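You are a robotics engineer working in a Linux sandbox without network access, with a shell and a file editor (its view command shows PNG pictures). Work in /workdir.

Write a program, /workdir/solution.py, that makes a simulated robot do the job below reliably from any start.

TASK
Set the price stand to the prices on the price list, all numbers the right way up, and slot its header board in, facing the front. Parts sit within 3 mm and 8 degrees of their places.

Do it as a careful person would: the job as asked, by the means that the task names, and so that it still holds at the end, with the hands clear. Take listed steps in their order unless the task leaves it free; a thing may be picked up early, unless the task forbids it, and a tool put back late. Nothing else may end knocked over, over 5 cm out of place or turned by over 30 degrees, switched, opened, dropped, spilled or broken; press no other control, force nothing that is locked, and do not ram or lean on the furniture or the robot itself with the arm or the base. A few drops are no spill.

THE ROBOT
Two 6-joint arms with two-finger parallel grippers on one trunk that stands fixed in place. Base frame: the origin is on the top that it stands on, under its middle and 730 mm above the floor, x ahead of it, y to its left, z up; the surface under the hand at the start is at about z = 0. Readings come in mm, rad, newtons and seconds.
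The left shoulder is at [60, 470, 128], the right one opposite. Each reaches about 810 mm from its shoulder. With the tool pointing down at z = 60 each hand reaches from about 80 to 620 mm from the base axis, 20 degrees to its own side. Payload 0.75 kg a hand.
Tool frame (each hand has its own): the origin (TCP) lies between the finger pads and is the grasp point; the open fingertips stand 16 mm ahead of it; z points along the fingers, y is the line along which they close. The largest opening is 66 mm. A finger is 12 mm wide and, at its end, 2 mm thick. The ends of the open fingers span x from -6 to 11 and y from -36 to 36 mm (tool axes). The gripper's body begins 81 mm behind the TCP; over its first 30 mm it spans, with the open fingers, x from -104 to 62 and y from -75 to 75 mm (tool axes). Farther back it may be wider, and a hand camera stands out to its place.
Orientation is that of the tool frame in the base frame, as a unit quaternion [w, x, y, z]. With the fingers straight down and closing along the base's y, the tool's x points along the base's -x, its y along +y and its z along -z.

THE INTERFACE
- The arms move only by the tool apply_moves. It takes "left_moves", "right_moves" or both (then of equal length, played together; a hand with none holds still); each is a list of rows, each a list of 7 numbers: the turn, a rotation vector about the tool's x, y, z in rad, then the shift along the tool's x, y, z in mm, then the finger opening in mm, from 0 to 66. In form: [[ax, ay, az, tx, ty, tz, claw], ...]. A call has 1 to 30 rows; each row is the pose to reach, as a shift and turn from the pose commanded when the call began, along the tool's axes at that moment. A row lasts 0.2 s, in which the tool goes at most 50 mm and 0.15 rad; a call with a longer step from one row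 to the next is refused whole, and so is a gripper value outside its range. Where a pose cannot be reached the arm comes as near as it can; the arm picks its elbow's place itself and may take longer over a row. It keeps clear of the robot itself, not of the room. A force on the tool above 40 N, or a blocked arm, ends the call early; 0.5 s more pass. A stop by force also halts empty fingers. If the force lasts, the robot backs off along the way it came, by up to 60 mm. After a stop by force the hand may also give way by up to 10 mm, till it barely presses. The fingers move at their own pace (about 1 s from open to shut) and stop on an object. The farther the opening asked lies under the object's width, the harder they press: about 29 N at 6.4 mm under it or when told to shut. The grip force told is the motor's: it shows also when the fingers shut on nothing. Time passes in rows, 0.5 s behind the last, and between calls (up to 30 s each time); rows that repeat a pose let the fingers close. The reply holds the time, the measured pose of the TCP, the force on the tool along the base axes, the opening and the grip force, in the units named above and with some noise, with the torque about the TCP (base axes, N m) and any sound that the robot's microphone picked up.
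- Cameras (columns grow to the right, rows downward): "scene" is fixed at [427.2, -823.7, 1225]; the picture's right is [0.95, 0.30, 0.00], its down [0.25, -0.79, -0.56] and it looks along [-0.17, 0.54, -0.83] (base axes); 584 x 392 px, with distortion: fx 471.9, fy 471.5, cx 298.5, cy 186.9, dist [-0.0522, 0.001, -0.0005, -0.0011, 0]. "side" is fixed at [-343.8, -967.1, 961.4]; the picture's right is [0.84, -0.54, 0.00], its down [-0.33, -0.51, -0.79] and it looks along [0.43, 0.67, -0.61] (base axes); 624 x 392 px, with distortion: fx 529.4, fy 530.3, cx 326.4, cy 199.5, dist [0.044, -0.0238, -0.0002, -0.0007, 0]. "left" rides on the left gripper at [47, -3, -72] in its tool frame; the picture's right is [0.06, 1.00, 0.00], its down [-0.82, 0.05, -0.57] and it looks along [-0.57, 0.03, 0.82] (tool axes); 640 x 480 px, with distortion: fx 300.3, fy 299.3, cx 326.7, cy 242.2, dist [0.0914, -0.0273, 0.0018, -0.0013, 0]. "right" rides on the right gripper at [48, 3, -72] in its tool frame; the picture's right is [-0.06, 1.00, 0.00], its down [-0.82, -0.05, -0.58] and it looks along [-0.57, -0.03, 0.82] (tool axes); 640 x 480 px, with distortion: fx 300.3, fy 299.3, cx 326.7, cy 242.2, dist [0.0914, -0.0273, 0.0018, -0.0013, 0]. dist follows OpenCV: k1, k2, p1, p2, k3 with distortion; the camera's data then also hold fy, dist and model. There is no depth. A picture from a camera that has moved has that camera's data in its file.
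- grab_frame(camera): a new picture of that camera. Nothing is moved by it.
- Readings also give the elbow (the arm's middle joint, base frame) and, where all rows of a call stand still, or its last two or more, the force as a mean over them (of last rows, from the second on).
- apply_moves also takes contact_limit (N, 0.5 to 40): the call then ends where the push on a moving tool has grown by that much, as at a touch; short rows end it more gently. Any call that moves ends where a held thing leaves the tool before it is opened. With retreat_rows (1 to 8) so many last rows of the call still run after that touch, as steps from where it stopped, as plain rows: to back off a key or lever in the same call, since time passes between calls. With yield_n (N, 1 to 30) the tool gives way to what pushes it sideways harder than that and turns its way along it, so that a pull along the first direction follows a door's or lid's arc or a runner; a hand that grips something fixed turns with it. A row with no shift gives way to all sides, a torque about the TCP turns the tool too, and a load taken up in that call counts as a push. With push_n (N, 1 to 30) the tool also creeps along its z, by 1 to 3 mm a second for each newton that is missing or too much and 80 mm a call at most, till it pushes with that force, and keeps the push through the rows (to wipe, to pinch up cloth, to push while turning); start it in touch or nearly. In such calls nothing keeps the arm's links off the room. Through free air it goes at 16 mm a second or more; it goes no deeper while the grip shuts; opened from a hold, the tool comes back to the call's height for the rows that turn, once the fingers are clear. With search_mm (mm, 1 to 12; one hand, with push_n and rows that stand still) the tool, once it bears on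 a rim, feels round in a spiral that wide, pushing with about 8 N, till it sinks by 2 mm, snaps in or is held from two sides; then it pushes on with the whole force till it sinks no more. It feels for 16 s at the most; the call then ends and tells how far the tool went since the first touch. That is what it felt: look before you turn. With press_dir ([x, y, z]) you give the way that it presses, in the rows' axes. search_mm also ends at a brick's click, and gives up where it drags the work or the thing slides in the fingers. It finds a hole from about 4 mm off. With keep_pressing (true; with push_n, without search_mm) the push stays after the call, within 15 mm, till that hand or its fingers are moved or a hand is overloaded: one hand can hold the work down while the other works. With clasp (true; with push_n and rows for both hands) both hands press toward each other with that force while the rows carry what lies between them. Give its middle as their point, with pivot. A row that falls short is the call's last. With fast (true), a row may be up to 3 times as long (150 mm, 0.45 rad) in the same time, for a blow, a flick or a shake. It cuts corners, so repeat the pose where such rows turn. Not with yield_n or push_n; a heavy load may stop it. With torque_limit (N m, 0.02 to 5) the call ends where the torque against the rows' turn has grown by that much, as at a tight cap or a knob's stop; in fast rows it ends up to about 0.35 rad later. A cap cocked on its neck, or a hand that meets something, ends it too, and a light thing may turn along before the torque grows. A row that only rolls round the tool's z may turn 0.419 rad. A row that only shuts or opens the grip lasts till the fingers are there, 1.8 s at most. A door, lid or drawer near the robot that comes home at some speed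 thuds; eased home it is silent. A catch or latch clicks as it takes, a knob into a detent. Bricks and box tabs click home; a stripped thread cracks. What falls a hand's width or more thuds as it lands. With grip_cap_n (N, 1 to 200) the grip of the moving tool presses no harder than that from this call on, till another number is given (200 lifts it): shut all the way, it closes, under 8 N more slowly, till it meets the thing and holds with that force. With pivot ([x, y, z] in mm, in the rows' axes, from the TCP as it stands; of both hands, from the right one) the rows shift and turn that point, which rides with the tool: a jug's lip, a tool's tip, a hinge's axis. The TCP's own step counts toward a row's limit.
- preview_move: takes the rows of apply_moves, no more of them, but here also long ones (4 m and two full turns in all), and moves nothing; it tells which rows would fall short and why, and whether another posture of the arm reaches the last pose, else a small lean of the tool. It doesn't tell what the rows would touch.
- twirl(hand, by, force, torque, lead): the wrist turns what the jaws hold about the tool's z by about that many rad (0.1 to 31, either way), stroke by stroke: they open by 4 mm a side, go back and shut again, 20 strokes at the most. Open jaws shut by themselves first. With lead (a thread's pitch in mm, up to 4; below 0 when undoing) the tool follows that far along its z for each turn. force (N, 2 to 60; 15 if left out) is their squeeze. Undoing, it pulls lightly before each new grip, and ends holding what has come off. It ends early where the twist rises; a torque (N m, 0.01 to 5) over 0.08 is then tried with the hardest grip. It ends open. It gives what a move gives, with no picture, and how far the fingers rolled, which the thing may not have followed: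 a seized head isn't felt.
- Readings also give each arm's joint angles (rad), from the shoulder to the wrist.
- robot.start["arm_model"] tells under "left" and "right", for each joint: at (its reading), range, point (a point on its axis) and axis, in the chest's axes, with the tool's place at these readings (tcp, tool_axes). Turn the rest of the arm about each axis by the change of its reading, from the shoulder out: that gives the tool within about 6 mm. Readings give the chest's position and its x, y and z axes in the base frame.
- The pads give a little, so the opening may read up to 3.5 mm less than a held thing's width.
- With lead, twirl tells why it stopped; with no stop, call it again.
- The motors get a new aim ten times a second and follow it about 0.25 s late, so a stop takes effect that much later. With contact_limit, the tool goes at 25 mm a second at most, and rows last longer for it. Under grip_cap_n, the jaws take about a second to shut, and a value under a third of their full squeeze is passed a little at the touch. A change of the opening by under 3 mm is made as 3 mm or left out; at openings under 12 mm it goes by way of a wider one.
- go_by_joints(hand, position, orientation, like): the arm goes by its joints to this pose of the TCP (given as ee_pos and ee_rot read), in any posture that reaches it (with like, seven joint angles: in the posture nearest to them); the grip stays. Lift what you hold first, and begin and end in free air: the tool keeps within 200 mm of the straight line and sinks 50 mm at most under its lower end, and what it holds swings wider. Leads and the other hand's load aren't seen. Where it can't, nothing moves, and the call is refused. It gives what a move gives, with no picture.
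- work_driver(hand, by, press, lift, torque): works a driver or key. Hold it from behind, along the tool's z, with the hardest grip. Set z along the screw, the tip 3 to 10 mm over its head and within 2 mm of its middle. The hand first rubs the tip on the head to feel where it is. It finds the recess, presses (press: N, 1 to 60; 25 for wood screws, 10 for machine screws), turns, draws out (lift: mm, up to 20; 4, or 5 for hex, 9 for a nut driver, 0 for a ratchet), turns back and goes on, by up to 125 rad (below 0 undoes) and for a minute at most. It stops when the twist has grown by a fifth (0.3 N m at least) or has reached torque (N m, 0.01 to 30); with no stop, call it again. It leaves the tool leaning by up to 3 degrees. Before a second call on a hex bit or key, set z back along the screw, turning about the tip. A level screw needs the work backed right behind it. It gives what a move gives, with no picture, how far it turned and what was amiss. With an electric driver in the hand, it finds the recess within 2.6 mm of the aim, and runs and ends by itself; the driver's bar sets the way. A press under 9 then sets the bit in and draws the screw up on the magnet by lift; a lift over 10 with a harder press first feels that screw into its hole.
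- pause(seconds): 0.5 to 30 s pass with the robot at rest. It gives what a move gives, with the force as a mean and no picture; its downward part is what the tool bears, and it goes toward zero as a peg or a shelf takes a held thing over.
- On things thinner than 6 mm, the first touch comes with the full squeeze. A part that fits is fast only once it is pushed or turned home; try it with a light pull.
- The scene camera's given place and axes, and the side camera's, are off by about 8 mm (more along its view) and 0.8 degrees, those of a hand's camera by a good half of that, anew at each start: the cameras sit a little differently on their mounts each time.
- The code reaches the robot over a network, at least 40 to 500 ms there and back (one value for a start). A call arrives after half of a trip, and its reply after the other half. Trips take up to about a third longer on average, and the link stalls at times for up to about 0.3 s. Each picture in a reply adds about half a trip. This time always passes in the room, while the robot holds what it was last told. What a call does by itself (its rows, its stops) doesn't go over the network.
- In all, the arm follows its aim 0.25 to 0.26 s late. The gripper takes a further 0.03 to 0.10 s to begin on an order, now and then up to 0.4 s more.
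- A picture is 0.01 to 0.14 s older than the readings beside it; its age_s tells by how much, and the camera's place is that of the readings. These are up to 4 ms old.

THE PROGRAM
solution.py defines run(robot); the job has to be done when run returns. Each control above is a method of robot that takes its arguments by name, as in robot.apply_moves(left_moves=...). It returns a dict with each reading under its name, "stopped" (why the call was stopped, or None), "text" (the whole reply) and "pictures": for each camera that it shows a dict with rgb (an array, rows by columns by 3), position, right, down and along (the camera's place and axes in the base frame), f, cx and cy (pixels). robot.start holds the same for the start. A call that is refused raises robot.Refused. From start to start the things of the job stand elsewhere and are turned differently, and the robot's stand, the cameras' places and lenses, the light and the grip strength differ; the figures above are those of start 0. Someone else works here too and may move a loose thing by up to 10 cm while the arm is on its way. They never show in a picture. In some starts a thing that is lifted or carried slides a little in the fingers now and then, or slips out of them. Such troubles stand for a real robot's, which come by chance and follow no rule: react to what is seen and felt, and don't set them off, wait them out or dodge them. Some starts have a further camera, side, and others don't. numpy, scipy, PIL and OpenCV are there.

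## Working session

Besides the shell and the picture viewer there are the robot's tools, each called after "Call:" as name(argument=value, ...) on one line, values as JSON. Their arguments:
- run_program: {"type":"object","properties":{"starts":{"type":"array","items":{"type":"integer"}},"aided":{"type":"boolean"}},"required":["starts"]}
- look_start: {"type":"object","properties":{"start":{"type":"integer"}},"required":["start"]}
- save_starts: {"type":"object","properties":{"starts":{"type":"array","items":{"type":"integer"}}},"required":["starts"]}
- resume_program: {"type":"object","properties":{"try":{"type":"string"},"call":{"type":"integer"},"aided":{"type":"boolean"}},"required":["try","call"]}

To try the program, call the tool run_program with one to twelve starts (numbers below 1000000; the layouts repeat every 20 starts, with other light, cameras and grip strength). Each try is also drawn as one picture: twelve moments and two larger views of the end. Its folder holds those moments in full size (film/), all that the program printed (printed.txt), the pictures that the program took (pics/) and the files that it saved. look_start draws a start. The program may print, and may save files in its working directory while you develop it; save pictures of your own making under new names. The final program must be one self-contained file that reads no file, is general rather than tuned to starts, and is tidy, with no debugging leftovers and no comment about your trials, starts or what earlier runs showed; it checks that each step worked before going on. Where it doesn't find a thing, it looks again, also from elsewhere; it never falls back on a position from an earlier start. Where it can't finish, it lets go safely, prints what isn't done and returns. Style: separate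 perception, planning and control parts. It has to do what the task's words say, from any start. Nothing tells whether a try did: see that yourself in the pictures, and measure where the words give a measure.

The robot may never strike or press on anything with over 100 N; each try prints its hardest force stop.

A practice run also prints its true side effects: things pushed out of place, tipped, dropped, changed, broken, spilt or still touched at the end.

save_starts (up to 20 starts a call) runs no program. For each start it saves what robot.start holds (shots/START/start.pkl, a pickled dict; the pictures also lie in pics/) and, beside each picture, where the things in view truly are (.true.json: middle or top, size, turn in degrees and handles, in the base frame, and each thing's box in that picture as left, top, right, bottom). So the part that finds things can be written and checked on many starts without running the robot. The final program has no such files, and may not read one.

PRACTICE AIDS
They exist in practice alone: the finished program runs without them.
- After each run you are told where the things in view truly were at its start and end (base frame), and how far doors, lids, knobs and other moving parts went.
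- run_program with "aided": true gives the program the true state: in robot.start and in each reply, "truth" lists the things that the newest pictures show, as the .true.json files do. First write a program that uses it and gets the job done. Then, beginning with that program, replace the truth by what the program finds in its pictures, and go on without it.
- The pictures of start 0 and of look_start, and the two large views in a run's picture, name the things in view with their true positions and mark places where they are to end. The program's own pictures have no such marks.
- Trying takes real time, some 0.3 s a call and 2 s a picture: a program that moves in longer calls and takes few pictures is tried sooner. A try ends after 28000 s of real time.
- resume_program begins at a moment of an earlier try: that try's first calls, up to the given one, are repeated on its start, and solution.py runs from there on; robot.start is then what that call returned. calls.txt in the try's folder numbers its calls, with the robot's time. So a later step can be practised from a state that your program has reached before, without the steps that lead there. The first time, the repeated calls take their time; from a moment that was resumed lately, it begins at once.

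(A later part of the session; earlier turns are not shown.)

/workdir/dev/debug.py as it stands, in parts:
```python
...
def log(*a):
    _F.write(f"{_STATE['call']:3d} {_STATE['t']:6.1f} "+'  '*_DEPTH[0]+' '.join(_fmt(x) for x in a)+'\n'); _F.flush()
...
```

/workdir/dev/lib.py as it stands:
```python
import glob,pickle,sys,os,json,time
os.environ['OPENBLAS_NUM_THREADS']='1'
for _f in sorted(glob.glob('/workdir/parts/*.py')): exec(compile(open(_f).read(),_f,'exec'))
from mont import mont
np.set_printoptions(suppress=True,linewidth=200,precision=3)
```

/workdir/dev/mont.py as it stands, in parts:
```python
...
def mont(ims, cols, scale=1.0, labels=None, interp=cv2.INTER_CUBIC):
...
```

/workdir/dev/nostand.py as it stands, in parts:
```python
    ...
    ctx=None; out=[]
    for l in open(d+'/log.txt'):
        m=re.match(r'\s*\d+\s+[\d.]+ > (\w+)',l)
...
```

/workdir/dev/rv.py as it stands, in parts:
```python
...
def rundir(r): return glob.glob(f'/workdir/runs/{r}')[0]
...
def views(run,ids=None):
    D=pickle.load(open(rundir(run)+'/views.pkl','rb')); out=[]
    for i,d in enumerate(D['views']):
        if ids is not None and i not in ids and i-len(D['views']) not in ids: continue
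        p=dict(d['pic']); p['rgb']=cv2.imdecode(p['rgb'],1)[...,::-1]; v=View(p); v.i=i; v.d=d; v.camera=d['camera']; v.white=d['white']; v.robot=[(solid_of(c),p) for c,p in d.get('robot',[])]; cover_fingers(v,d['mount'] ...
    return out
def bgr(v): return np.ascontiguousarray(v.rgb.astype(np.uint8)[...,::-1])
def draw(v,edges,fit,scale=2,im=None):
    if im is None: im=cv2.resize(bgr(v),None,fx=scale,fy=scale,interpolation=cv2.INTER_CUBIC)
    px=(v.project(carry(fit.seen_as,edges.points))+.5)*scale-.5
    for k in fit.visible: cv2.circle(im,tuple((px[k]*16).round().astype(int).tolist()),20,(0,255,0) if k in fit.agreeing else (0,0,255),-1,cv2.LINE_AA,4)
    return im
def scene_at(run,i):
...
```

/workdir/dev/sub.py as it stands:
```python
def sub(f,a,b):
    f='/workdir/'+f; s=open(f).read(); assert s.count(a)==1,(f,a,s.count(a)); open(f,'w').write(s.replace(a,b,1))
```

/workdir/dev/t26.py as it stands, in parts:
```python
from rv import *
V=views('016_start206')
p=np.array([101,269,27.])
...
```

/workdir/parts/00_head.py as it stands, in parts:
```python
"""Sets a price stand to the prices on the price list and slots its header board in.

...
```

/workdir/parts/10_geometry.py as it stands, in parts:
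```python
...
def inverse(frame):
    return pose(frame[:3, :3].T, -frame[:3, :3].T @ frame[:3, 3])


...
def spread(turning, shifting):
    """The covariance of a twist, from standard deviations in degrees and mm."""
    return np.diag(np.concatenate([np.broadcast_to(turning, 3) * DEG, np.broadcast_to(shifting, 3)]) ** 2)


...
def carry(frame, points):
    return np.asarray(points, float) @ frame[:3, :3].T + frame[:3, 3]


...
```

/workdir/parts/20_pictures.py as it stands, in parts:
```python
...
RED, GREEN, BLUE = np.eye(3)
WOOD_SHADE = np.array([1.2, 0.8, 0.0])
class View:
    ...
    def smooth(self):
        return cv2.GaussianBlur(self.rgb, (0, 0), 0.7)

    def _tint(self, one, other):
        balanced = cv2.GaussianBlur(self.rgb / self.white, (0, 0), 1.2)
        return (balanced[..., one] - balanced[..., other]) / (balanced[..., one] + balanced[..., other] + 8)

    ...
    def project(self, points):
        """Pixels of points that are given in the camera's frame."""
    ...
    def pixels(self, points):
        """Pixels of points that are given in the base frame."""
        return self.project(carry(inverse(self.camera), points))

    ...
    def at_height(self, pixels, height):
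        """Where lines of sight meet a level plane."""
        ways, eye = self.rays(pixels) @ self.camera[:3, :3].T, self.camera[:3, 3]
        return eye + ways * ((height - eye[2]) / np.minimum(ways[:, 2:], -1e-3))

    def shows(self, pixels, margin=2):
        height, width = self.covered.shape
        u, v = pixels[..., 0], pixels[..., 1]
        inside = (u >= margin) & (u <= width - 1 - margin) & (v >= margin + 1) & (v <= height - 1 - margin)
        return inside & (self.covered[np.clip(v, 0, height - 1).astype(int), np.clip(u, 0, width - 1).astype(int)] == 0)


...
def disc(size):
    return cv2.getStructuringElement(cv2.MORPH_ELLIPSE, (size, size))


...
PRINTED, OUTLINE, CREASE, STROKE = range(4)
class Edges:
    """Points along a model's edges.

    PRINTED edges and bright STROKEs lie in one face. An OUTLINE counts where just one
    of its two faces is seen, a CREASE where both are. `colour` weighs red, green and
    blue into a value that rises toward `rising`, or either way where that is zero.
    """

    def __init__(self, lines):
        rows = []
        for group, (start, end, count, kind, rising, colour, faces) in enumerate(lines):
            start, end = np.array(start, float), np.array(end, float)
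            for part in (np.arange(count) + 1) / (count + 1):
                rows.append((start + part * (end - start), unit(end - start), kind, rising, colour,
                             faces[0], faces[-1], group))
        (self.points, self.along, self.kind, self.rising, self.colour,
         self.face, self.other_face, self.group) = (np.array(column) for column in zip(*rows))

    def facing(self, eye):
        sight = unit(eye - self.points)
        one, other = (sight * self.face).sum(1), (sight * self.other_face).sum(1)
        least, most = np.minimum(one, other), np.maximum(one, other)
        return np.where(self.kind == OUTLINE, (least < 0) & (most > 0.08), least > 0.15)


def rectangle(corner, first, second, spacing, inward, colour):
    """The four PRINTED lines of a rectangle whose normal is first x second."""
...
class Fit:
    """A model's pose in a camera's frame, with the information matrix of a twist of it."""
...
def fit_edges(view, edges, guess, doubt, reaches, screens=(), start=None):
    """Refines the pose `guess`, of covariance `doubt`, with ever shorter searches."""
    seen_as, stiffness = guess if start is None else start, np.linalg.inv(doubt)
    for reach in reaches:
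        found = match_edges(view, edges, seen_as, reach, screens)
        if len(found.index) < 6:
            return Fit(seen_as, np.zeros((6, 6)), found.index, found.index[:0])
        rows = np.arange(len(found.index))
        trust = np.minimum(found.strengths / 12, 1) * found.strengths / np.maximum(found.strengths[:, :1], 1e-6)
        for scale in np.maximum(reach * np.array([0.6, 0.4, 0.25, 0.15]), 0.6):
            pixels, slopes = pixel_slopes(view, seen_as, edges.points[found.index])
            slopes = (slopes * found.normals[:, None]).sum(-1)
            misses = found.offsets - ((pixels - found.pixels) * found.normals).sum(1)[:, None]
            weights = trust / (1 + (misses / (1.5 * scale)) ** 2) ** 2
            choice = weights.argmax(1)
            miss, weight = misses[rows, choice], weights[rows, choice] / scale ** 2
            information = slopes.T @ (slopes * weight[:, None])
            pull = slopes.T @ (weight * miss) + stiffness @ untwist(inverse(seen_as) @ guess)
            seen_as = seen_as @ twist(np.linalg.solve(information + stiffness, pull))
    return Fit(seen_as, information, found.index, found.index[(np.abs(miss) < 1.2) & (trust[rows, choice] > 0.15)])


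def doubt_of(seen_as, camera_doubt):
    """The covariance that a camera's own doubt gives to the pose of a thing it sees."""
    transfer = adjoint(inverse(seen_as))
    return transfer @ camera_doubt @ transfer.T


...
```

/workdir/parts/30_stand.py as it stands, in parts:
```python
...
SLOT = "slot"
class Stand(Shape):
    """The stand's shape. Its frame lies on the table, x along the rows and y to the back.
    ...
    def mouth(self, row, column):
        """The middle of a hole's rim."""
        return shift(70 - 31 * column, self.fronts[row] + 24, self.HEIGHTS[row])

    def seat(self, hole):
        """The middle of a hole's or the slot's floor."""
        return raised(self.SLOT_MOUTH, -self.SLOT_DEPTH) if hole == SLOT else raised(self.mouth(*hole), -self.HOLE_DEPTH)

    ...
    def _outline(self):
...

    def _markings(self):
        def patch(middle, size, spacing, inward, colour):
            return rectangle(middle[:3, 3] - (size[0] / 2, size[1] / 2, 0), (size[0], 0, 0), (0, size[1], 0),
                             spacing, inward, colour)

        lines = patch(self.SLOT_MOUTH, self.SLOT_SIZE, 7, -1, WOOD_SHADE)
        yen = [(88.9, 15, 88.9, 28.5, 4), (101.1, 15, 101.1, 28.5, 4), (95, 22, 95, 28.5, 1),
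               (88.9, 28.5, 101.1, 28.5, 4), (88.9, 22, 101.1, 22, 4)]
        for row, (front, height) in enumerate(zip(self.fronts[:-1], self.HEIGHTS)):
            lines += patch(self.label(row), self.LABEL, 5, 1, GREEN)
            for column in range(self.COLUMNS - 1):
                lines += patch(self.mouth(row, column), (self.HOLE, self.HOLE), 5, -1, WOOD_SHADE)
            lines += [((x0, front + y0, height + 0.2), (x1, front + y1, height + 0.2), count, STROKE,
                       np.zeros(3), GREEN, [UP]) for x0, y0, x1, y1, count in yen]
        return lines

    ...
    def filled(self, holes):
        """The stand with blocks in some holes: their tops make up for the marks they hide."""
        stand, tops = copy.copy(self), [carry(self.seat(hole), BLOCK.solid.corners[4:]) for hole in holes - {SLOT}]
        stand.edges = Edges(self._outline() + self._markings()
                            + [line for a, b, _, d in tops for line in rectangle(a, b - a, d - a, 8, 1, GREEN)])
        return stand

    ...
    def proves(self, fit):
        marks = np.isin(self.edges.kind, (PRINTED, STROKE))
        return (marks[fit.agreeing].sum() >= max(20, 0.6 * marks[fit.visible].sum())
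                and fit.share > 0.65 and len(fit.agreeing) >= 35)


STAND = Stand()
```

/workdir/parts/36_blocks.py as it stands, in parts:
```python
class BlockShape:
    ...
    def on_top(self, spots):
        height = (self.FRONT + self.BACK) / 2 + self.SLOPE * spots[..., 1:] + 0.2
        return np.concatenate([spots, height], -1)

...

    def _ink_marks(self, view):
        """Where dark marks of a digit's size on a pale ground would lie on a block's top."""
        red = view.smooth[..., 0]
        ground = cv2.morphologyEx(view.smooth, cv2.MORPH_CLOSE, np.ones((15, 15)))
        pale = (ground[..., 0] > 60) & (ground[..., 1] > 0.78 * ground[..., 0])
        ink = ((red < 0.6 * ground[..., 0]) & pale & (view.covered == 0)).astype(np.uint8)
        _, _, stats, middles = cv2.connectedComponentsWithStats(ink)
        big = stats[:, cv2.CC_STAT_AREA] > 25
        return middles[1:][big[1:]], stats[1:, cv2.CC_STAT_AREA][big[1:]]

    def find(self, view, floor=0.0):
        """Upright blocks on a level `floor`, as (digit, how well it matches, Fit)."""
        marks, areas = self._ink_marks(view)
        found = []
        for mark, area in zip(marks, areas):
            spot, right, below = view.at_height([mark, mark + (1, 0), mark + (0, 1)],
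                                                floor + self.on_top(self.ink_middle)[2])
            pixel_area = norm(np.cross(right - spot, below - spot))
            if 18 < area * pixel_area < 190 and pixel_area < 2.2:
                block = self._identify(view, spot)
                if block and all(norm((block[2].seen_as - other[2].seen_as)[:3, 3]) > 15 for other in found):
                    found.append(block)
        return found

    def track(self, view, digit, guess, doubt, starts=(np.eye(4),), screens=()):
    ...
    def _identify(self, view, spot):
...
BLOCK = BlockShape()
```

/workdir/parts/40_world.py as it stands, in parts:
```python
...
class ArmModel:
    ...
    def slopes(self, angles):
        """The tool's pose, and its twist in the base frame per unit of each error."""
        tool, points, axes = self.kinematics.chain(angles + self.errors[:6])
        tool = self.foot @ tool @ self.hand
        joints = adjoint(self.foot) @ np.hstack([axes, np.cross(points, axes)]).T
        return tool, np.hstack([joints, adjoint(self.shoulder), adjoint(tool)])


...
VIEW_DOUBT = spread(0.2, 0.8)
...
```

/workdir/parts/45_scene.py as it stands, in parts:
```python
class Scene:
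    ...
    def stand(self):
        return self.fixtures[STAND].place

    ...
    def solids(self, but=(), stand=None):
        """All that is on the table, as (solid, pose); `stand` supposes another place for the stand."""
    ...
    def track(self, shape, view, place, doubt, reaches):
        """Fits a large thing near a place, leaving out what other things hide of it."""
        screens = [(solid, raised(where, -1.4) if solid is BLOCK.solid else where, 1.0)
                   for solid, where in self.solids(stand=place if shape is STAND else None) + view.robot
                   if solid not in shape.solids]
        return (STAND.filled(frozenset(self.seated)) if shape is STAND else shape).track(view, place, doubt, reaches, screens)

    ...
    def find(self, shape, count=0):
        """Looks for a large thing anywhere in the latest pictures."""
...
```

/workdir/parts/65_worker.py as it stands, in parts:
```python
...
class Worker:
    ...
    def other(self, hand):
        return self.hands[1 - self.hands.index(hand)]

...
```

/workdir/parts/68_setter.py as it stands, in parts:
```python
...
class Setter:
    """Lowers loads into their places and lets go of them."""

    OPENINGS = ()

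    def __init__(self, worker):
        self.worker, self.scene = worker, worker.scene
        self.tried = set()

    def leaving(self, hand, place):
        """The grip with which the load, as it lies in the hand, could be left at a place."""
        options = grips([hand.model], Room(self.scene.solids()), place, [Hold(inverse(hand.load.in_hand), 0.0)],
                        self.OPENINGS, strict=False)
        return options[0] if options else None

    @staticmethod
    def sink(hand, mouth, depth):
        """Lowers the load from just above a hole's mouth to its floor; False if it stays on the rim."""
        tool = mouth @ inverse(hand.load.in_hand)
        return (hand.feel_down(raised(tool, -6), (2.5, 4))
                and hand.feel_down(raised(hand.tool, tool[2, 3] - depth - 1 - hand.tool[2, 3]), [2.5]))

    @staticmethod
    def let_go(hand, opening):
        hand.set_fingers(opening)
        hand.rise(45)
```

View /workdir/v/a.png

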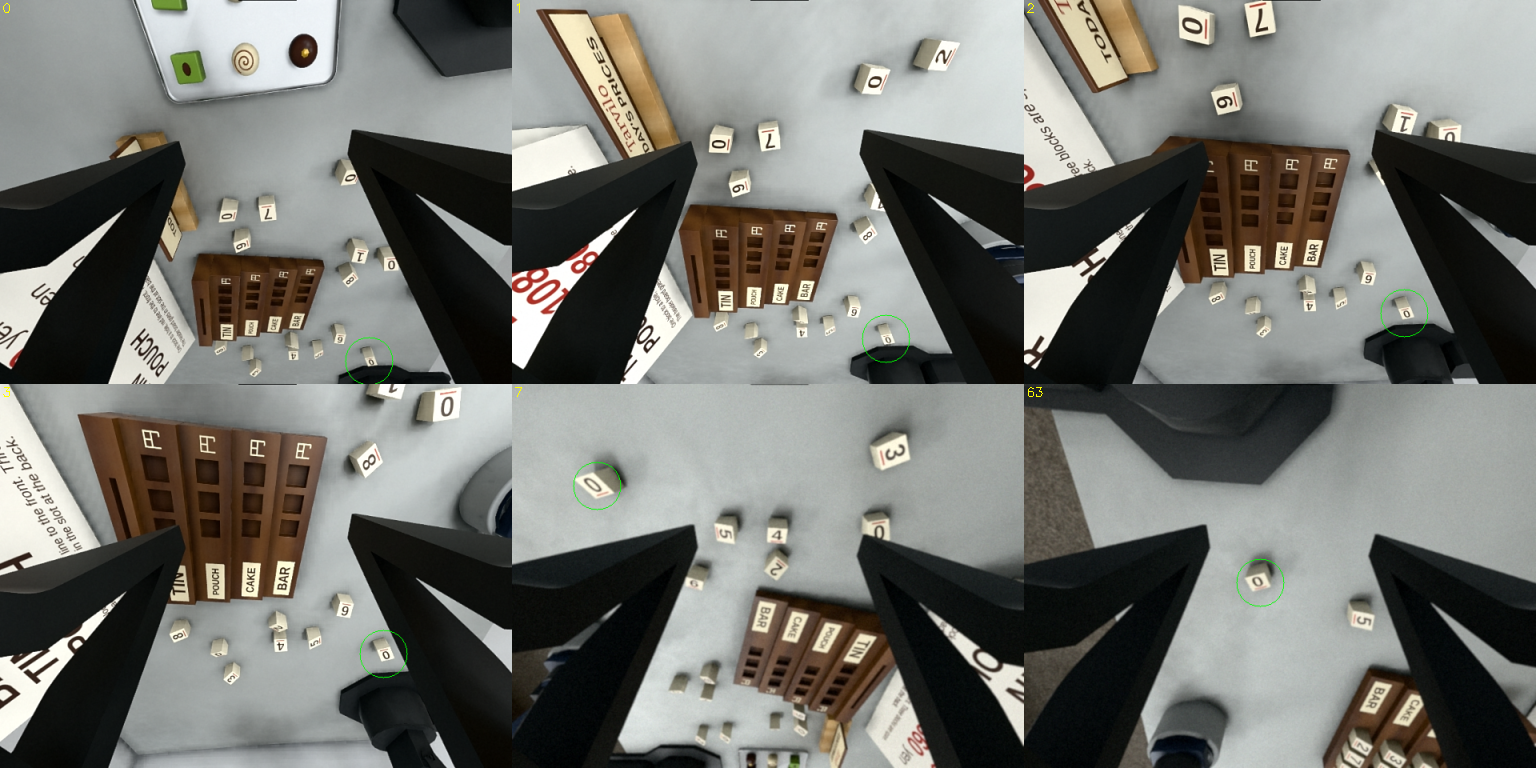

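```bash
cd /workdir/dev && cat > t27.py <<'E'
from rv import *
V=views('016_start206',[7,63])
p=np.array([101,269,27.]); out=[]
for v in V:
    px=v.pixels(p); m,a=BLOCK._ink_marks(v)
    print(v.i,px,[(mm.round(),aa) for mm,aa in zip(m,a) if norm(mm-px)<30], [(d,round(s,2)) for d,s,f in BLOCK.find(v)])
    x,y=px.astype(int)
    red=v.smooth[...,0]; ground = cv2.morphologyEx(v.smooth, cv2.MORPH_CLOSE, np.ones((15, 15)))
    for im in (bgr(v),np.dstack([(red<0.6*ground[...,0])*255]*3).astype(np.uint8),np.dstack([v.creaminess*255]*3).astype(np.uint8)):
        out.append(cv2.resize(im[y-40:y+40,x-40:x+40],None,fx=4,fy=4,interpolation=cv2.INTER_NEAREST))
    spot=v.at_height([px],27.5)[0]
    print(BLOCK._identify(v,spot))
cv2.imwrite('/workdir/v/a.png',mont(out,3,1,list(range(6))))
E
python3 t27.py | cut -c1-300
```

```text
7 [106.929 127.789] [(array([ 94., 123.]), np.int32(30))] [(3, np.float64(0.98)), (4, np.float64(0.95))]
None
63 [295.696 248.365] [(array([293., 223.]), np.int32(30)), (array([308., 230.]), np.int32(89))] []
None
```

View /workdir/v/a.png

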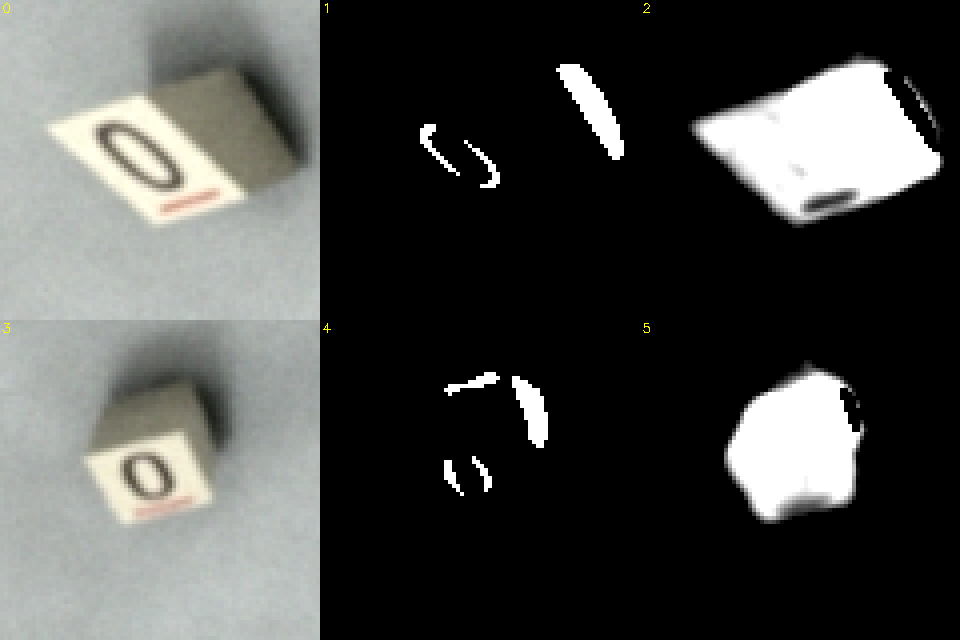

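```bash
cd /workdir/dev && cat nostand.py; python3 - <<'E'
from sub import sub
sub('parts/36_blocks.py','''    def _ink_marks(self, view):
        """Where dark marks of a digit's size on a pale ground would lie on a block's top."""
        red = view.smooth[..., 0]
        ground = cv2.morphologyEx(view.smooth, cv2.MORPH_CLOSE, np.ones((15, 15)))
        pale = (ground[..., 0] > 60) & (ground[..., 1] > 0.78 * ground[..., 0])
        ink = ((red < 0.6 * ground[..., 0]) & pale & (view.covered == 0)).astype(np.uint8)
        _, _, stats, middles = cv2.connectedComponentsWithStats(ink)
        big = stats[:, cv2.CC_STAT_AREA] > 25
        return middles[1:][big[1:]], stats[1:, cv2.CC_STAT_AREA][big[1:]]

    def find(self, view, floor=0.0):
        """Upright blocks on a level `floor`, as (digit, how well it matches, Fit)."""
        marks, areas = self._ink_marks(view)
        found = []
        for mark, area in zip(marks, areas):
            spot, right, below = view.at_height([mark, mark + (1, 0), mark + (0, 1)],
                                                floor + self.on_top(self.ink_middle)[2])
            pixel_area = norm(np.cross(right - spot, below - spot))
            if 18 < area * pixel_area < 190 and pixel_area < 2.2:
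                block = self._identify(view, spot)
                if block and all(norm((block[2].seen_as - other[2].seen_as)[:3, 3]) > 15 for other in found):
                    found.append(block)
        return found
''','''    @staticmethod
    def _ink_marks(view):
        """The middles and areas of dark marks on a pale ground, the darkest first."""
        ground = cv2.morphologyEx(view.smooth, cv2.MORPH_CLOSE, np.ones((15, 15)))
        pale = (ground[..., 0] > 60) & (ground[..., 1] > 0.78 * ground[..., 0]) & (view.covered == 0)
        for darkness in (0.6, 0.78):
            ink = (view.smooth[..., 0] < darkness * ground[..., 0]) & pale
            _, _, stats, middles = cv2.connectedComponentsWithStats(ink.astype(np.uint8))
            yield from ((middle, area) for middle, area in zip(middles[1:], stats[1:, cv2.CC_STAT_AREA]) if area > 25)

    def find(self, view):
        """Upright blocks on the table, as (digit, how well it matches, Fit)."""
        found, spots = [], []
        for mark, area in self._ink_marks(view):
            spot, right, below = view.at_height([mark, mark + (1, 0), mark + (0, 1)], self.on_top(self.ink_middle)[2])
            pixel_area = norm(np.cross(right - spot, below - spot))
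            if 18 < area * pixel_area < 190 and pixel_area < 2.2 and all(math.dist(spot, other) > 18 for other in spots):
                if block := self._identify(view, spot):
                    found.append(block)
                    spots.append(spot)
        return found
''')
E
cat > t28.py <<'E'
from rv import *
for run in sorted(glob.glob('/workdir/runs/016_*')):
    run=os.path.basename(run); t=time.process_time()
    V=views(run,list(range(12))+[63])
    print(run,[''.join(str(d) for d,_,_ in BLOCK.find(v)) for v in V],round(time.process_time()-t,1))
    print('   was',[l.split('sees')[1].split('slip')[0].replace('price stand','').replace('header board','').replace(' ','') for l in open(rundir(run)+'/log.txt') if ' sees ' in l][:12])
E
python3 t28.py
```

```text
import re,sys,glob
for d in sorted(glob.glob('/workdir/runs/'+sys.argv[1]+'*')):
    ctx=None; out=[]
    for l in open(d+'/log.txt'):
        m=re.match(r'\s*\d+\s+[\d.]+ > (\w+)',l)
        if m: ctx=m[1]
        m=re.search(r'PIC (\d+)',l)
        if m: p=m[1]
        if ' sees ' in l and ctx=='insert' and 'stand' not in l: out.append(p)
    print(d[-12:],' '.join(out))
016_start203 ['10', '109708', '102890', '89070', '81907', '819', '0548', '4203586', '8620', '9', '648819', '64800', '8362'] 8.2
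   was ['1', '10970', '102890', '89070', '8190', '819', '0', '420', '8620', '', '648', '648']
016_start204 ['010', '0082970', '010897', '29706', '8009', '8009', '32548', '0542', '86', '9', '829080', '42380', '0078'] 8.0
   was ['010', '0082970', '010897', '29706', '8009', '8009', '32', '0542', '86', '', '82908', '4238']
016_start205 ['01', '0170809', '012089', '70809', '89080', '1890', '5408', '3540208', '689', '60890', '898002', '4082', '2'] 7.6
   was ['01', '0170809', '012089', '70809', '89080', '1890', '540', '3540208', '', '6', '8980', '4082']
016_start206 ['070', '207098', '7091', '086', '79020', '790', '052', '34052', '042856', '', '423900', '24308', '05'] 7.2
   was ['0709', '207098', '7091', '086', '790', '790', '', '34', '0428', '', '423', '24']
016_start207 ['0107', '02107890', '0789', '0', '709830', '7009', '350', '034058', '4508', '62', '438009', '4308', '239870268000'] 7.0
   was ['0107', '02107890', '0789', '0', '70983', '7009', '', '0340', '4508', '62', '438', '43']
016_start209 ['0708', '027089', '70891', '10', '020983', '87009', '0053824', '005482', '543826', '6', '4208093', '042083', '8362'] 8.3
   was ['070', '027089', '70891', '10', '020983', '87009', '0053', '005482', '543826', '6', '4208093', '042083']
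016_start212 ['021', '0189700', '0218900', '89700', '8098', '0809', '3540826', '354008', '0826', '60098', '80892', '4082', '2'] 8.3
   was ['', '0', '021890', '89700', '8098', '0809', '354082', '354008', '0826', '60098', '8089', '4082']
016_start215 ['20701089', '20701089', '01089', '', '8209', '78209', '002543', '005432', '546328', '8', '4089308', '02403', '2'] 8.8
   was ['2', '20701089', '01089', '', '8209', '78209', '00', '005432', '546328', '8', '4089308', '02403']
```

```bash
cd /workdir/dev && cat > t29.py <<'E'
from rv import *
for run in sorted(glob.glob('/workdir/runs/'+sys.argv[1]+'*')):
    run=os.path.basename(run)
    sees=[l for l in open(rundir(run)+'/log.txt') if ' sees ' in l]
    out=[]
    for v in views(run):
        if v.i<12 or not v.d['load']: continue
        if 'price stand' in sees[v.i] and len(v.d['seated'])<11: continue
        S,M,d=scene_at(run,v.i)
        old=Stand.proves; Stand.proves=lambda s,f:True
        f=S.track(STAND,v,S.stand,doubt_of(inverse(v.camera)@S.stand,5*VIEW_DOUBT)+spread((0.1,0.1,1.5),(3,3,.1)),(12,8,4,2)); Stand.proves=old
        st=STAND.filled(frozenset(S.seated)); marks=np.isin(st.edges.kind,(PRINTED,STROKE))
        out.append(f"{v.i}{'B' if v.d['load'][0][0]=='h' else ''}{'+' if 'price stand' in sees[v.i] else '-'}{'+' if st.proves(f) and f.share>=.75 else '-'} {f.share:.2f} {marks[f.agreeing].sum()}/{marks[f.visible].sum()}")
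    print(run,' | '.join(out[:14]))
E
python3 t29.py 016
```

```text
016_start203 48-+ 0.77 63/85 | 50++ 0.76 63/87 | 53++ 0.87 40/50 | 56++ 0.92 134/147 | 61B++ 0.98 172/175 | 63B++ 0.94 93/100 | 65B-+ 0.88 55/64 | 68B++ 0.97 142/147 | 70B++ 0.95 106/112 | 73B-+ 0.87 57/67 | 74B++ 0.94 177/189 | 76B++ 0.98 147/150 | 78B++ 0.95 105/111 | 80B++ 0.96 116/121
016_start204 19-- 0.00 0/0 | 46-- 0.00 0/0 | 52++ 1.00 27/27 | 55++ 0.91 115/129 | 59-- 0.00 0/0 | 62++ 0.94 181/195 | 67B++ 0.99 179/182 | 70B++ 0.97 129/133 | 72B++ 0.96 87/91 | 74B++ 0.96 67/70
016_start205 40-+ 0.93 60/66 | 42-+ 0.90 56/64 | 44-+ 0.92 55/61 | 46-+ 0.86 51/62 | 48-+ 0.90 60/68 | 50-+ 0.93 61/67 | 52-- 0.94 15/17 | 55-+ 0.95 58/62 | 57-+ 0.88 49/58 | 59-+ 0.88 52/61 | 61-+ 0.93 60/66 | 63-+ 0.91 62/70 | 65-+ 0.91 60/67 | 70-+ 0.92 58/64
016_start206 46++ 0.87 127/151
016_start207 46++ 0.86 73/83 | 49++ 0.89 118/134 | 52++ 0.90 101/108 | 57B++ 0.85 112/131 | 59B-+ 0.87 77/90 | 62B-+ 0.87 100/116 | 65B++ 0.85 101/118 | 67B-+ 0.82 67/83 | 70B-+ 0.83 96/116 | 73B-+ 0.85 98/115 | 76B++ 0.86 102/118 | 78B-+ 0.80 62/79 | 81B-+ 0.84 98/117 | 84B++ 0.86 110/127
016_start209 46++ 0.97 98/101 | 49++ 0.80 62/80 | 54B++ 0.96 176/181 | 56B++ 1.00 114/114 | 58B-+ 0.99 78/79 | 59B++ 1.00 199/199 | 61B++ 0.95 146/154 | 63B-+ 0.97 98/101 | 64B++ 1.00 198/198 | 66B++ 0.96 155/161 | 68B-+ 0.98 98/100 | 69B++ 1.00 199/199 | 71B++ 0.97 151/156 | 73B-+ 0.97 96/99
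016_start212 48++ 0.81 108/141 | 51-- 0.80 5/9 | 54++ 0.90 115/131 | 59B++ 0.89 156/177 | 61B++ 0.84 92/111 | 63B-+ 0.78 64/84 | 66B++ 0.89 165/187 | 68B++ 0.84 88/107 | 70B-+ 0.77 58/78 | 73B++ 0.89 163/185 | 75B++ 0.83 88/108 | 77B-+ 0.76 57/78 | 80B++ 0.89 163/184 | 82B++ 0.83 87/106
016_start215 48-+ 0.89 51/59 | 49++ 1.00 195/195 | 50-+ 0.89 53/61 | 51++ 1.00 193/193 | 52-+ 0.88 54/62 | 53++ 1.00 191/191 | 54-+ 0.91 53/60 | 55++ 1.00 191/191 | 56-+ 0.87 55/65 | 57++ 1.00 196/196 | 58-+ 0.91 53/60 | 59++ 1.00 192/192 | 60-- 1.00 11/11 | 63++ 0.86 59/71
```

```bash
cd /workdir/dev && python3 - <<'E'
from sub import sub
f='parts/30_stand.py'
sub(f,'''    def _markings(self):
        def patch''','''    def _markings(self, filled=()):
        def patch''')
sub(f,'''            for column in range(self.COLUMNS - 1):
                lines += patch(self.mouth(row, column), (self.HOLE, self.HOLE), 5, -1, WOOD_SHADE)
''','''            for column in range(self.COLUMNS):
                if (row, column) in filled:
                    corner, right, _, behind = carry(self.seat((row, column)), BLOCK.solid.corners[4:])
                    lines += rectangle(corner, right - corner, behind - corner, 8, 1, GREEN)
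                elif column < self.COLUMNS - 1:
                    lines += patch(self.mouth(row, column), (self.HOLE, self.HOLE), 5, -1, WOOD_SHADE)
''')
sub(f,'''        stand, tops = copy.copy(self), [carry(self.seat(hole), BLOCK.solid.corners[4:]) for hole in holes - {SLOT}]
        stand.edges = Edges(self._outline() + self._markings()
                            + [line for a, b, _, d in tops for line in rectangle(a, b - a, d - a, 8, 1, GREEN)])
''','''        stand = copy.copy(self)
        stand.edges = Edges(self._outline() + self._markings(holes))
''')
E
python3 t29.py 016 | cut -c1-330; cat > t18.py <<'E'
from rv import *
out=[];ids=[]
for a in sys.argv[1:]:
    run,l=a.split(':')
    for v in views(run,[int(x) for x in l.split(',')]):
        S,M,d=scene_at(run,v.i)
        Stand.proves=lambda s,f:True
        f=S.track(STAND,v,S.stand,doubt_of(inverse(v.camera)@S.stand,5*VIEW_DOUBT)+spread((0.1,0.1,1.5),(3,3,.1)),(12,8,4,2))
        out.append(draw(v,STAND.filled(frozenset(S.seated)).edges,f)); ids.append(v.i); print(v.i,f.share)
cv2.imwrite('/workdir/v/a.png',mont(out,2,0.7,ids))
E
python3 t18.py 016_start212:77 016_start203:48
```

```text
016_start203 48-+ 0.77 63/85 | 50++ 0.76 63/87 | 53++ 0.87 40/50 | 56++ 0.92 134/147 | 61B++ 0.98 172/175 | 63B++ 0.94 93/100 | 65B-+ 0.88 55/64 | 68B++ 0.97 142/147 | 70B++ 0.95 106/112 | 73B-+ 0.87 57/67 | 74B++ 0.94 177/189 | 76B++ 0.98 147/150 | 78B++ 0.95 105/111 | 80B++ 0.96 116/121
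016_start204 19-- 0.00 0/0 | 46-- 0.00 0/0 | 52++ 1.00 27/27 | 55++ 0.91 115/129 | 59-- 0.00 0/0 | 62++ 0.94 181/195 | 67B++ 0.99 179/182 | 70B++ 0.97 129/133 | 72B++ 0.96 87/91 | 74B++ 0.96 67/70
016_start205 40-+ 0.93 60/66 | 42-+ 0.90 56/64 | 44-+ 0.92 55/61 | 46-+ 0.86 51/62 | 48-+ 0.90 60/68 | 50-+ 0.93 61/67 | 52-- 0.94 15/17 | 55-+ 0.95 58/62 | 57-+ 0.88 49/58 | 59-+ 0.88 52/61 | 61-+ 0.93 60/66 | 63-+ 0.91 62/70 | 65-+ 0.91 60/67 | 70-+ 0.92 58/64
016_start206 46++ 0.87 127/151
016_start207 46++ 0.86 73/83 | 49++ 0.89 118/134 | 52++ 0.90 101/108 | 57B++ 0.85 112/131 | 59B-+ 0.87 77/90 | 62B-+ 0.87 100/116 | 65B++ 0.85 101/118 | 67B-+ 0.82 67/83 | 70B-+ 0.83 96/116 | 73B-+ 0.85 98/115 | 76B++ 0.86 102/118 | 78B-+ 0.80 62/79 | 81B-+ 0.84 98/117 | 84B++ 0.86 110/127
016_start209 46++ 0.97 98/101 | 49++ 0.80 62/80 | 54B++ 0.96 176/181 | 56B++ 1.00 114/114 | 58B-+ 0.99 78/79 | 59B++ 1.00 199/199 | 61B++ 0.95 146/154 | 63B-+ 0.97 98/101 | 64B++ 1.00 198/198 | 66B++ 0.96 155/161 | 68B-+ 0.98 98/100 | 69B++ 1.00 199/199 | 71B++ 0.97 151/156 | 73B-+ 0.97 96/99
016_start212 48++ 0.81 108/141 | 51-- 0.80 5/9 | 54++ 0.90 115/131 | 59B++ 0.89 156/177 | 61B++ 0.84 92/111 | 63B-+ 0.78 64/84 | 66B++ 0.89 165/187 | 68B++ 0.84 88/107 | 70B-+ 0.77 58/78 | 73B++ 0.89 163/185 | 75B++ 0.83 88/108 | 77B-+ 0.76 57/78 | 80B++ 0.89 163/184 | 82B++ 0.83 87/106
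016_start215 48-+ 0.89 51/59 | 49++ 1.00 195/195 | 50-+ 0.89 53/61 | 51++ 1.00 193/193 | 52-+ 0.88 54/62 | 53++ 1.00 191/191 | 54-+ 0.91 53/60 | 55++ 1.00 191/191 | 56-+ 0.87 55/65 | 57++ 1.00 196/196 | 58-+ 0.91 53/60 | 59++ 1.00 192/192 | 60-- 1.00 11/11 | 63++ 0.86 59/71
77 0.7586206896551724
48 0.7708333333333334
```

View /workdir/v/a.png

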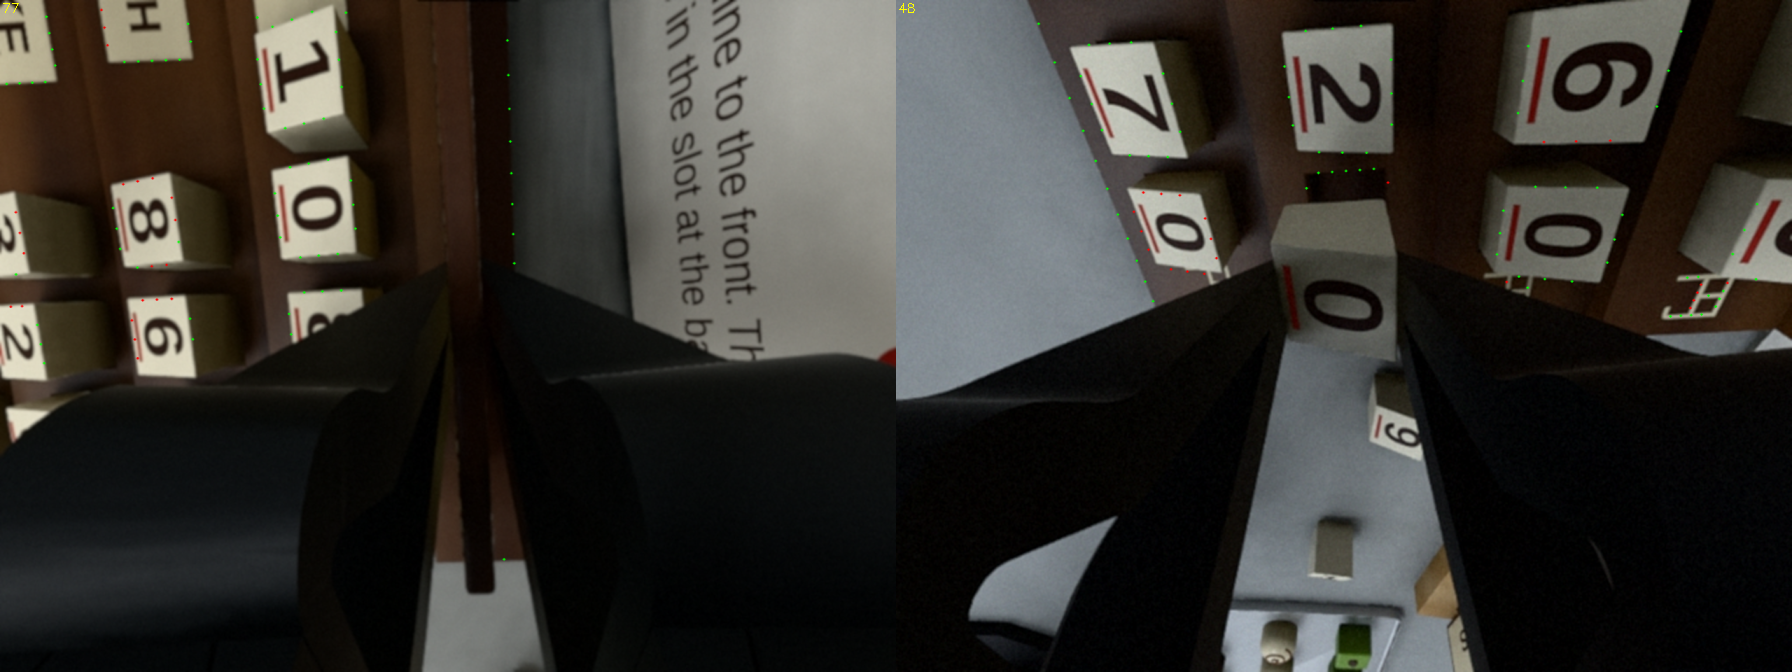

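```bash
cd /workdir/dev && python3 - <<'E'
from sub import sub
f='parts/20_pictures.py'
sub(f,'''    blue into a value that rises toward `rising`, or either way where that is zero.
    """

    def __init__(self, lines):
        rows = []
''','''    blue into a value that rises toward `rising`, or either way where that is zero.
    The true edges may lie off the model's by its `play`.
    """

    def __init__(self, lines, play=0.0):
        self.play, rows = play, []
''')
sub(f,'''    return Fit(seen_as, information, found.index, found.index[(np.abs(miss) < 1.2) & (trust[rows, choice] > 0.15)])
''','''    near = np.abs(miss) < np.maximum(1.2, edges.play * norm(slopes[:, 3:], axis=1))
    return Fit(seen_as, information, found.index, found.index[near & (trust[rows, choice] > 0.15)])
''')
sub('parts/30_stand.py',"stand.edges = Edges(self._outline() + self._markings(holes))","stand.edges = Edges(self._outline() + self._markings(holes), self.HOLE / 2 - BLOCK.HALF)")
E
python3 t29.py 016 | cut -c1-230; cat > t26.py <<'E'
from rv import *
V=views('016_start205',list(range(78,95)))
p=np.array([198,-83,11.])
out=[];ids=[]
for v in V:
    px=v.pixels(p); c=carry(inverse(v.camera),p)
    if c[2]>0 and v.shows(px,10):
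        print(v.i,px.round(),c.round())
        out+= [bgr(v),np.dstack([v.creaminess*255]*3).astype(np.uint8)]; ids+=[v.i]*2
cv2.imwrite('/workdir/v/a.png',mont(out[:12],4,0.7,ids[:12]))
E
python3 t26.py
```

```text
016_start203 48-+ 0.91 76/85 | 50++ 0.94 81/87 | 53++ 0.88 41/50 | 56++ 0.96 140/147 | 61B++ 0.99 173/175 | 63B++ 0.97 97/100 | 65B-+ 0.96 61/64 | 68B++ 0.99 145/147 | 70B++ 0.98 109/112 | 73B-+ 0.96 64/67 | 74B++ 0.95 178/189 | 7
016_start204 19-- 0.00 0/0 | 46-- 0.00 0/0 | 52++ 1.00 27/27 | 55++ 0.98 126/129 | 59-- 0.00 0/0 | 62++ 0.96 187/195 | 67B++ 0.99 179/182 | 70B++ 0.97 129/133 | 72B++ 0.97 88/91 | 74B++ 0.97 68/70
016_start205 40-+ 0.99 65/66 | 42-+ 0.99 63/64 | 44-+ 0.97 59/61 | 46-+ 0.96 59/62 | 48-+ 0.95 64/68 | 50-+ 1.00 67/67 | 52-- 0.94 15/17 | 55-+ 0.99 61/62 | 57-+ 0.99 57/58 | 59-+ 0.99 60/61 | 61-+ 0.99 65/66 | 63-+ 0.99 69/70 | 6
016_start206 46++ 0.91 134/151
016_start207 46++ 0.92 75/83 | 49++ 0.89 118/134 | 52++ 0.92 104/108 | 57B++ 0.86 113/131 | 59B-+ 0.94 84/90 | 62B-+ 0.89 103/116 | 65B++ 0.88 105/118 | 67B-+ 0.93 77/83 | 70B-+ 0.87 101/116 | 73B-+ 0.88 102/115 | 76B++ 0.88 105/1
016_start209 46++ 1.00 101/101 | 49++ 0.94 75/80 | 54B++ 0.98 180/181 | 56B++ 1.00 114/114 | 58B-+ 1.00 79/79 | 59B++ 1.00 199/199 | 61B++ 0.97 149/154 | 63B-+ 0.99 100/101 | 64B++ 1.00 198/198 | 66B++ 0.98 158/161 | 68B-+ 0.99 99
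016_start212 48++ 0.85 116/141 | 51-- 0.80 5/9 | 54++ 0.99 129/131 | 59B++ 0.92 161/177 | 61B++ 0.93 103/111 | 63B-+ 0.96 80/84 | 66B++ 0.91 169/187 | 68B++ 0.91 97/107 | 70B-+ 0.97 75/78 | 73B++ 0.91 166/185 | 75B++ 0.92 99/108 |
016_start215 48-+ 0.92 53/59 | 49++ 1.00 195/195 | 50-+ 0.95 57/61 | 51++ 1.00 193/193 | 52-+ 0.95 58/62 | 53++ 1.00 191/191 | 54-+ 0.96 57/60 | 55++ 1.00 191/191 | 56-+ 0.94 60/65 | 57++ 1.00 196/196 | 58-+ 0.96 57/60 | 59++ 1.00
78 [305. 321.] [-16.  57. 217.]
79 [224. 306.] [-99.  61. 293.]
80 [328.  46.] [   1. -138.  215.]
85 [301. 299.] [-16.  36. 190.]
86 [297. 292.] [-20.  33. 197.]
90 [394. 271.] [ 37.  16. 168.]
91 [270. 192.] [-48. -43. 258.]
92 [400. 294.] [ 40.  28. 163.]
93 [272. 193.] [-47. -43. 260.]
94 [392. 252.] [ 37.   5. 171.]
```

View /workdir/v/a.png

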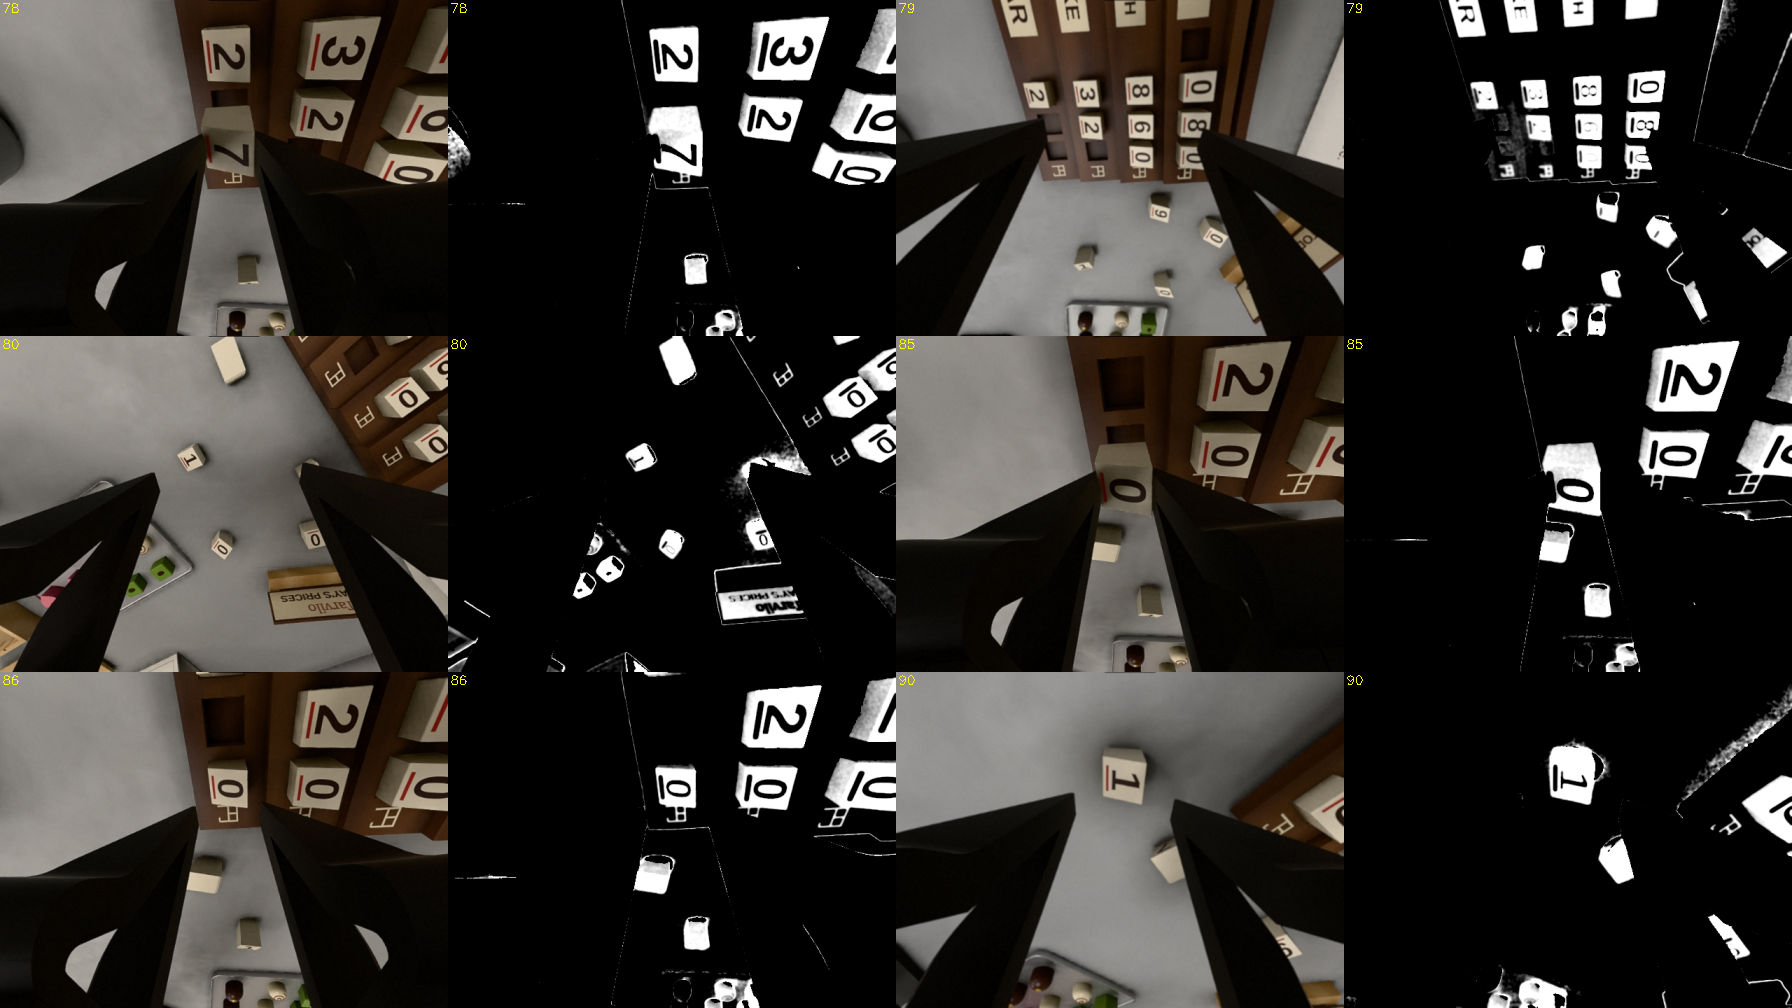

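```bash
cd /workdir/dev && cat > t30.py <<'E'
from rv import *
out=[];ids=[]
for run in sorted(glob.glob('/workdir/runs/016_*')):
    run=os.path.basename(run); H=np.zeros((3,200,200))
    for v in views(run,list(range(14,50,4))):
        if v.d['load']: continue
        S,M,d=scene_at(run,v.i)
        m=np.zeros((2,480,640),np.uint8)
        for s,p in S.solids():
            c=carry(inverse(v.camera)@p,s.corners)
            if c[:,2].min()<20: continue
            cv2.fillConvexPoly(m[0 if s is BLOCK.solid else 1],cv2.convexHull(v.project(c).astype(np.int32)),1)
        rg,gb=v.redness,v._tint(1,2); ok=v.covered==0; ok[330:]=False
        for k,mask in enumerate((cv2.erode(m[0],disc(9))>0,(cv2.dilate(m[0],disc(11))==0))):
            H[k]+=np.histogram2d(gb[mask&ok],rg[mask&ok],200,[[-.1,.4],[-.1,.4]])[0]
    im=np.zeros((200,200,3),np.uint8); im[...,1]=np.clip(np.log1p(H[0])*40,0,255); im[...,2]=np.clip(np.log1p(H[1]/4)*40,0,255); im[::40,:,0]=200; im[:,::40,0]=200
    out.append(np.ascontiguousarray(im[::-1])); ids.append(run[-3:])
cv2.imwrite('/workdir/v/a.png',mont(out,4,2,ids))
E
python3 t30.py
```

```text
(no output)
```

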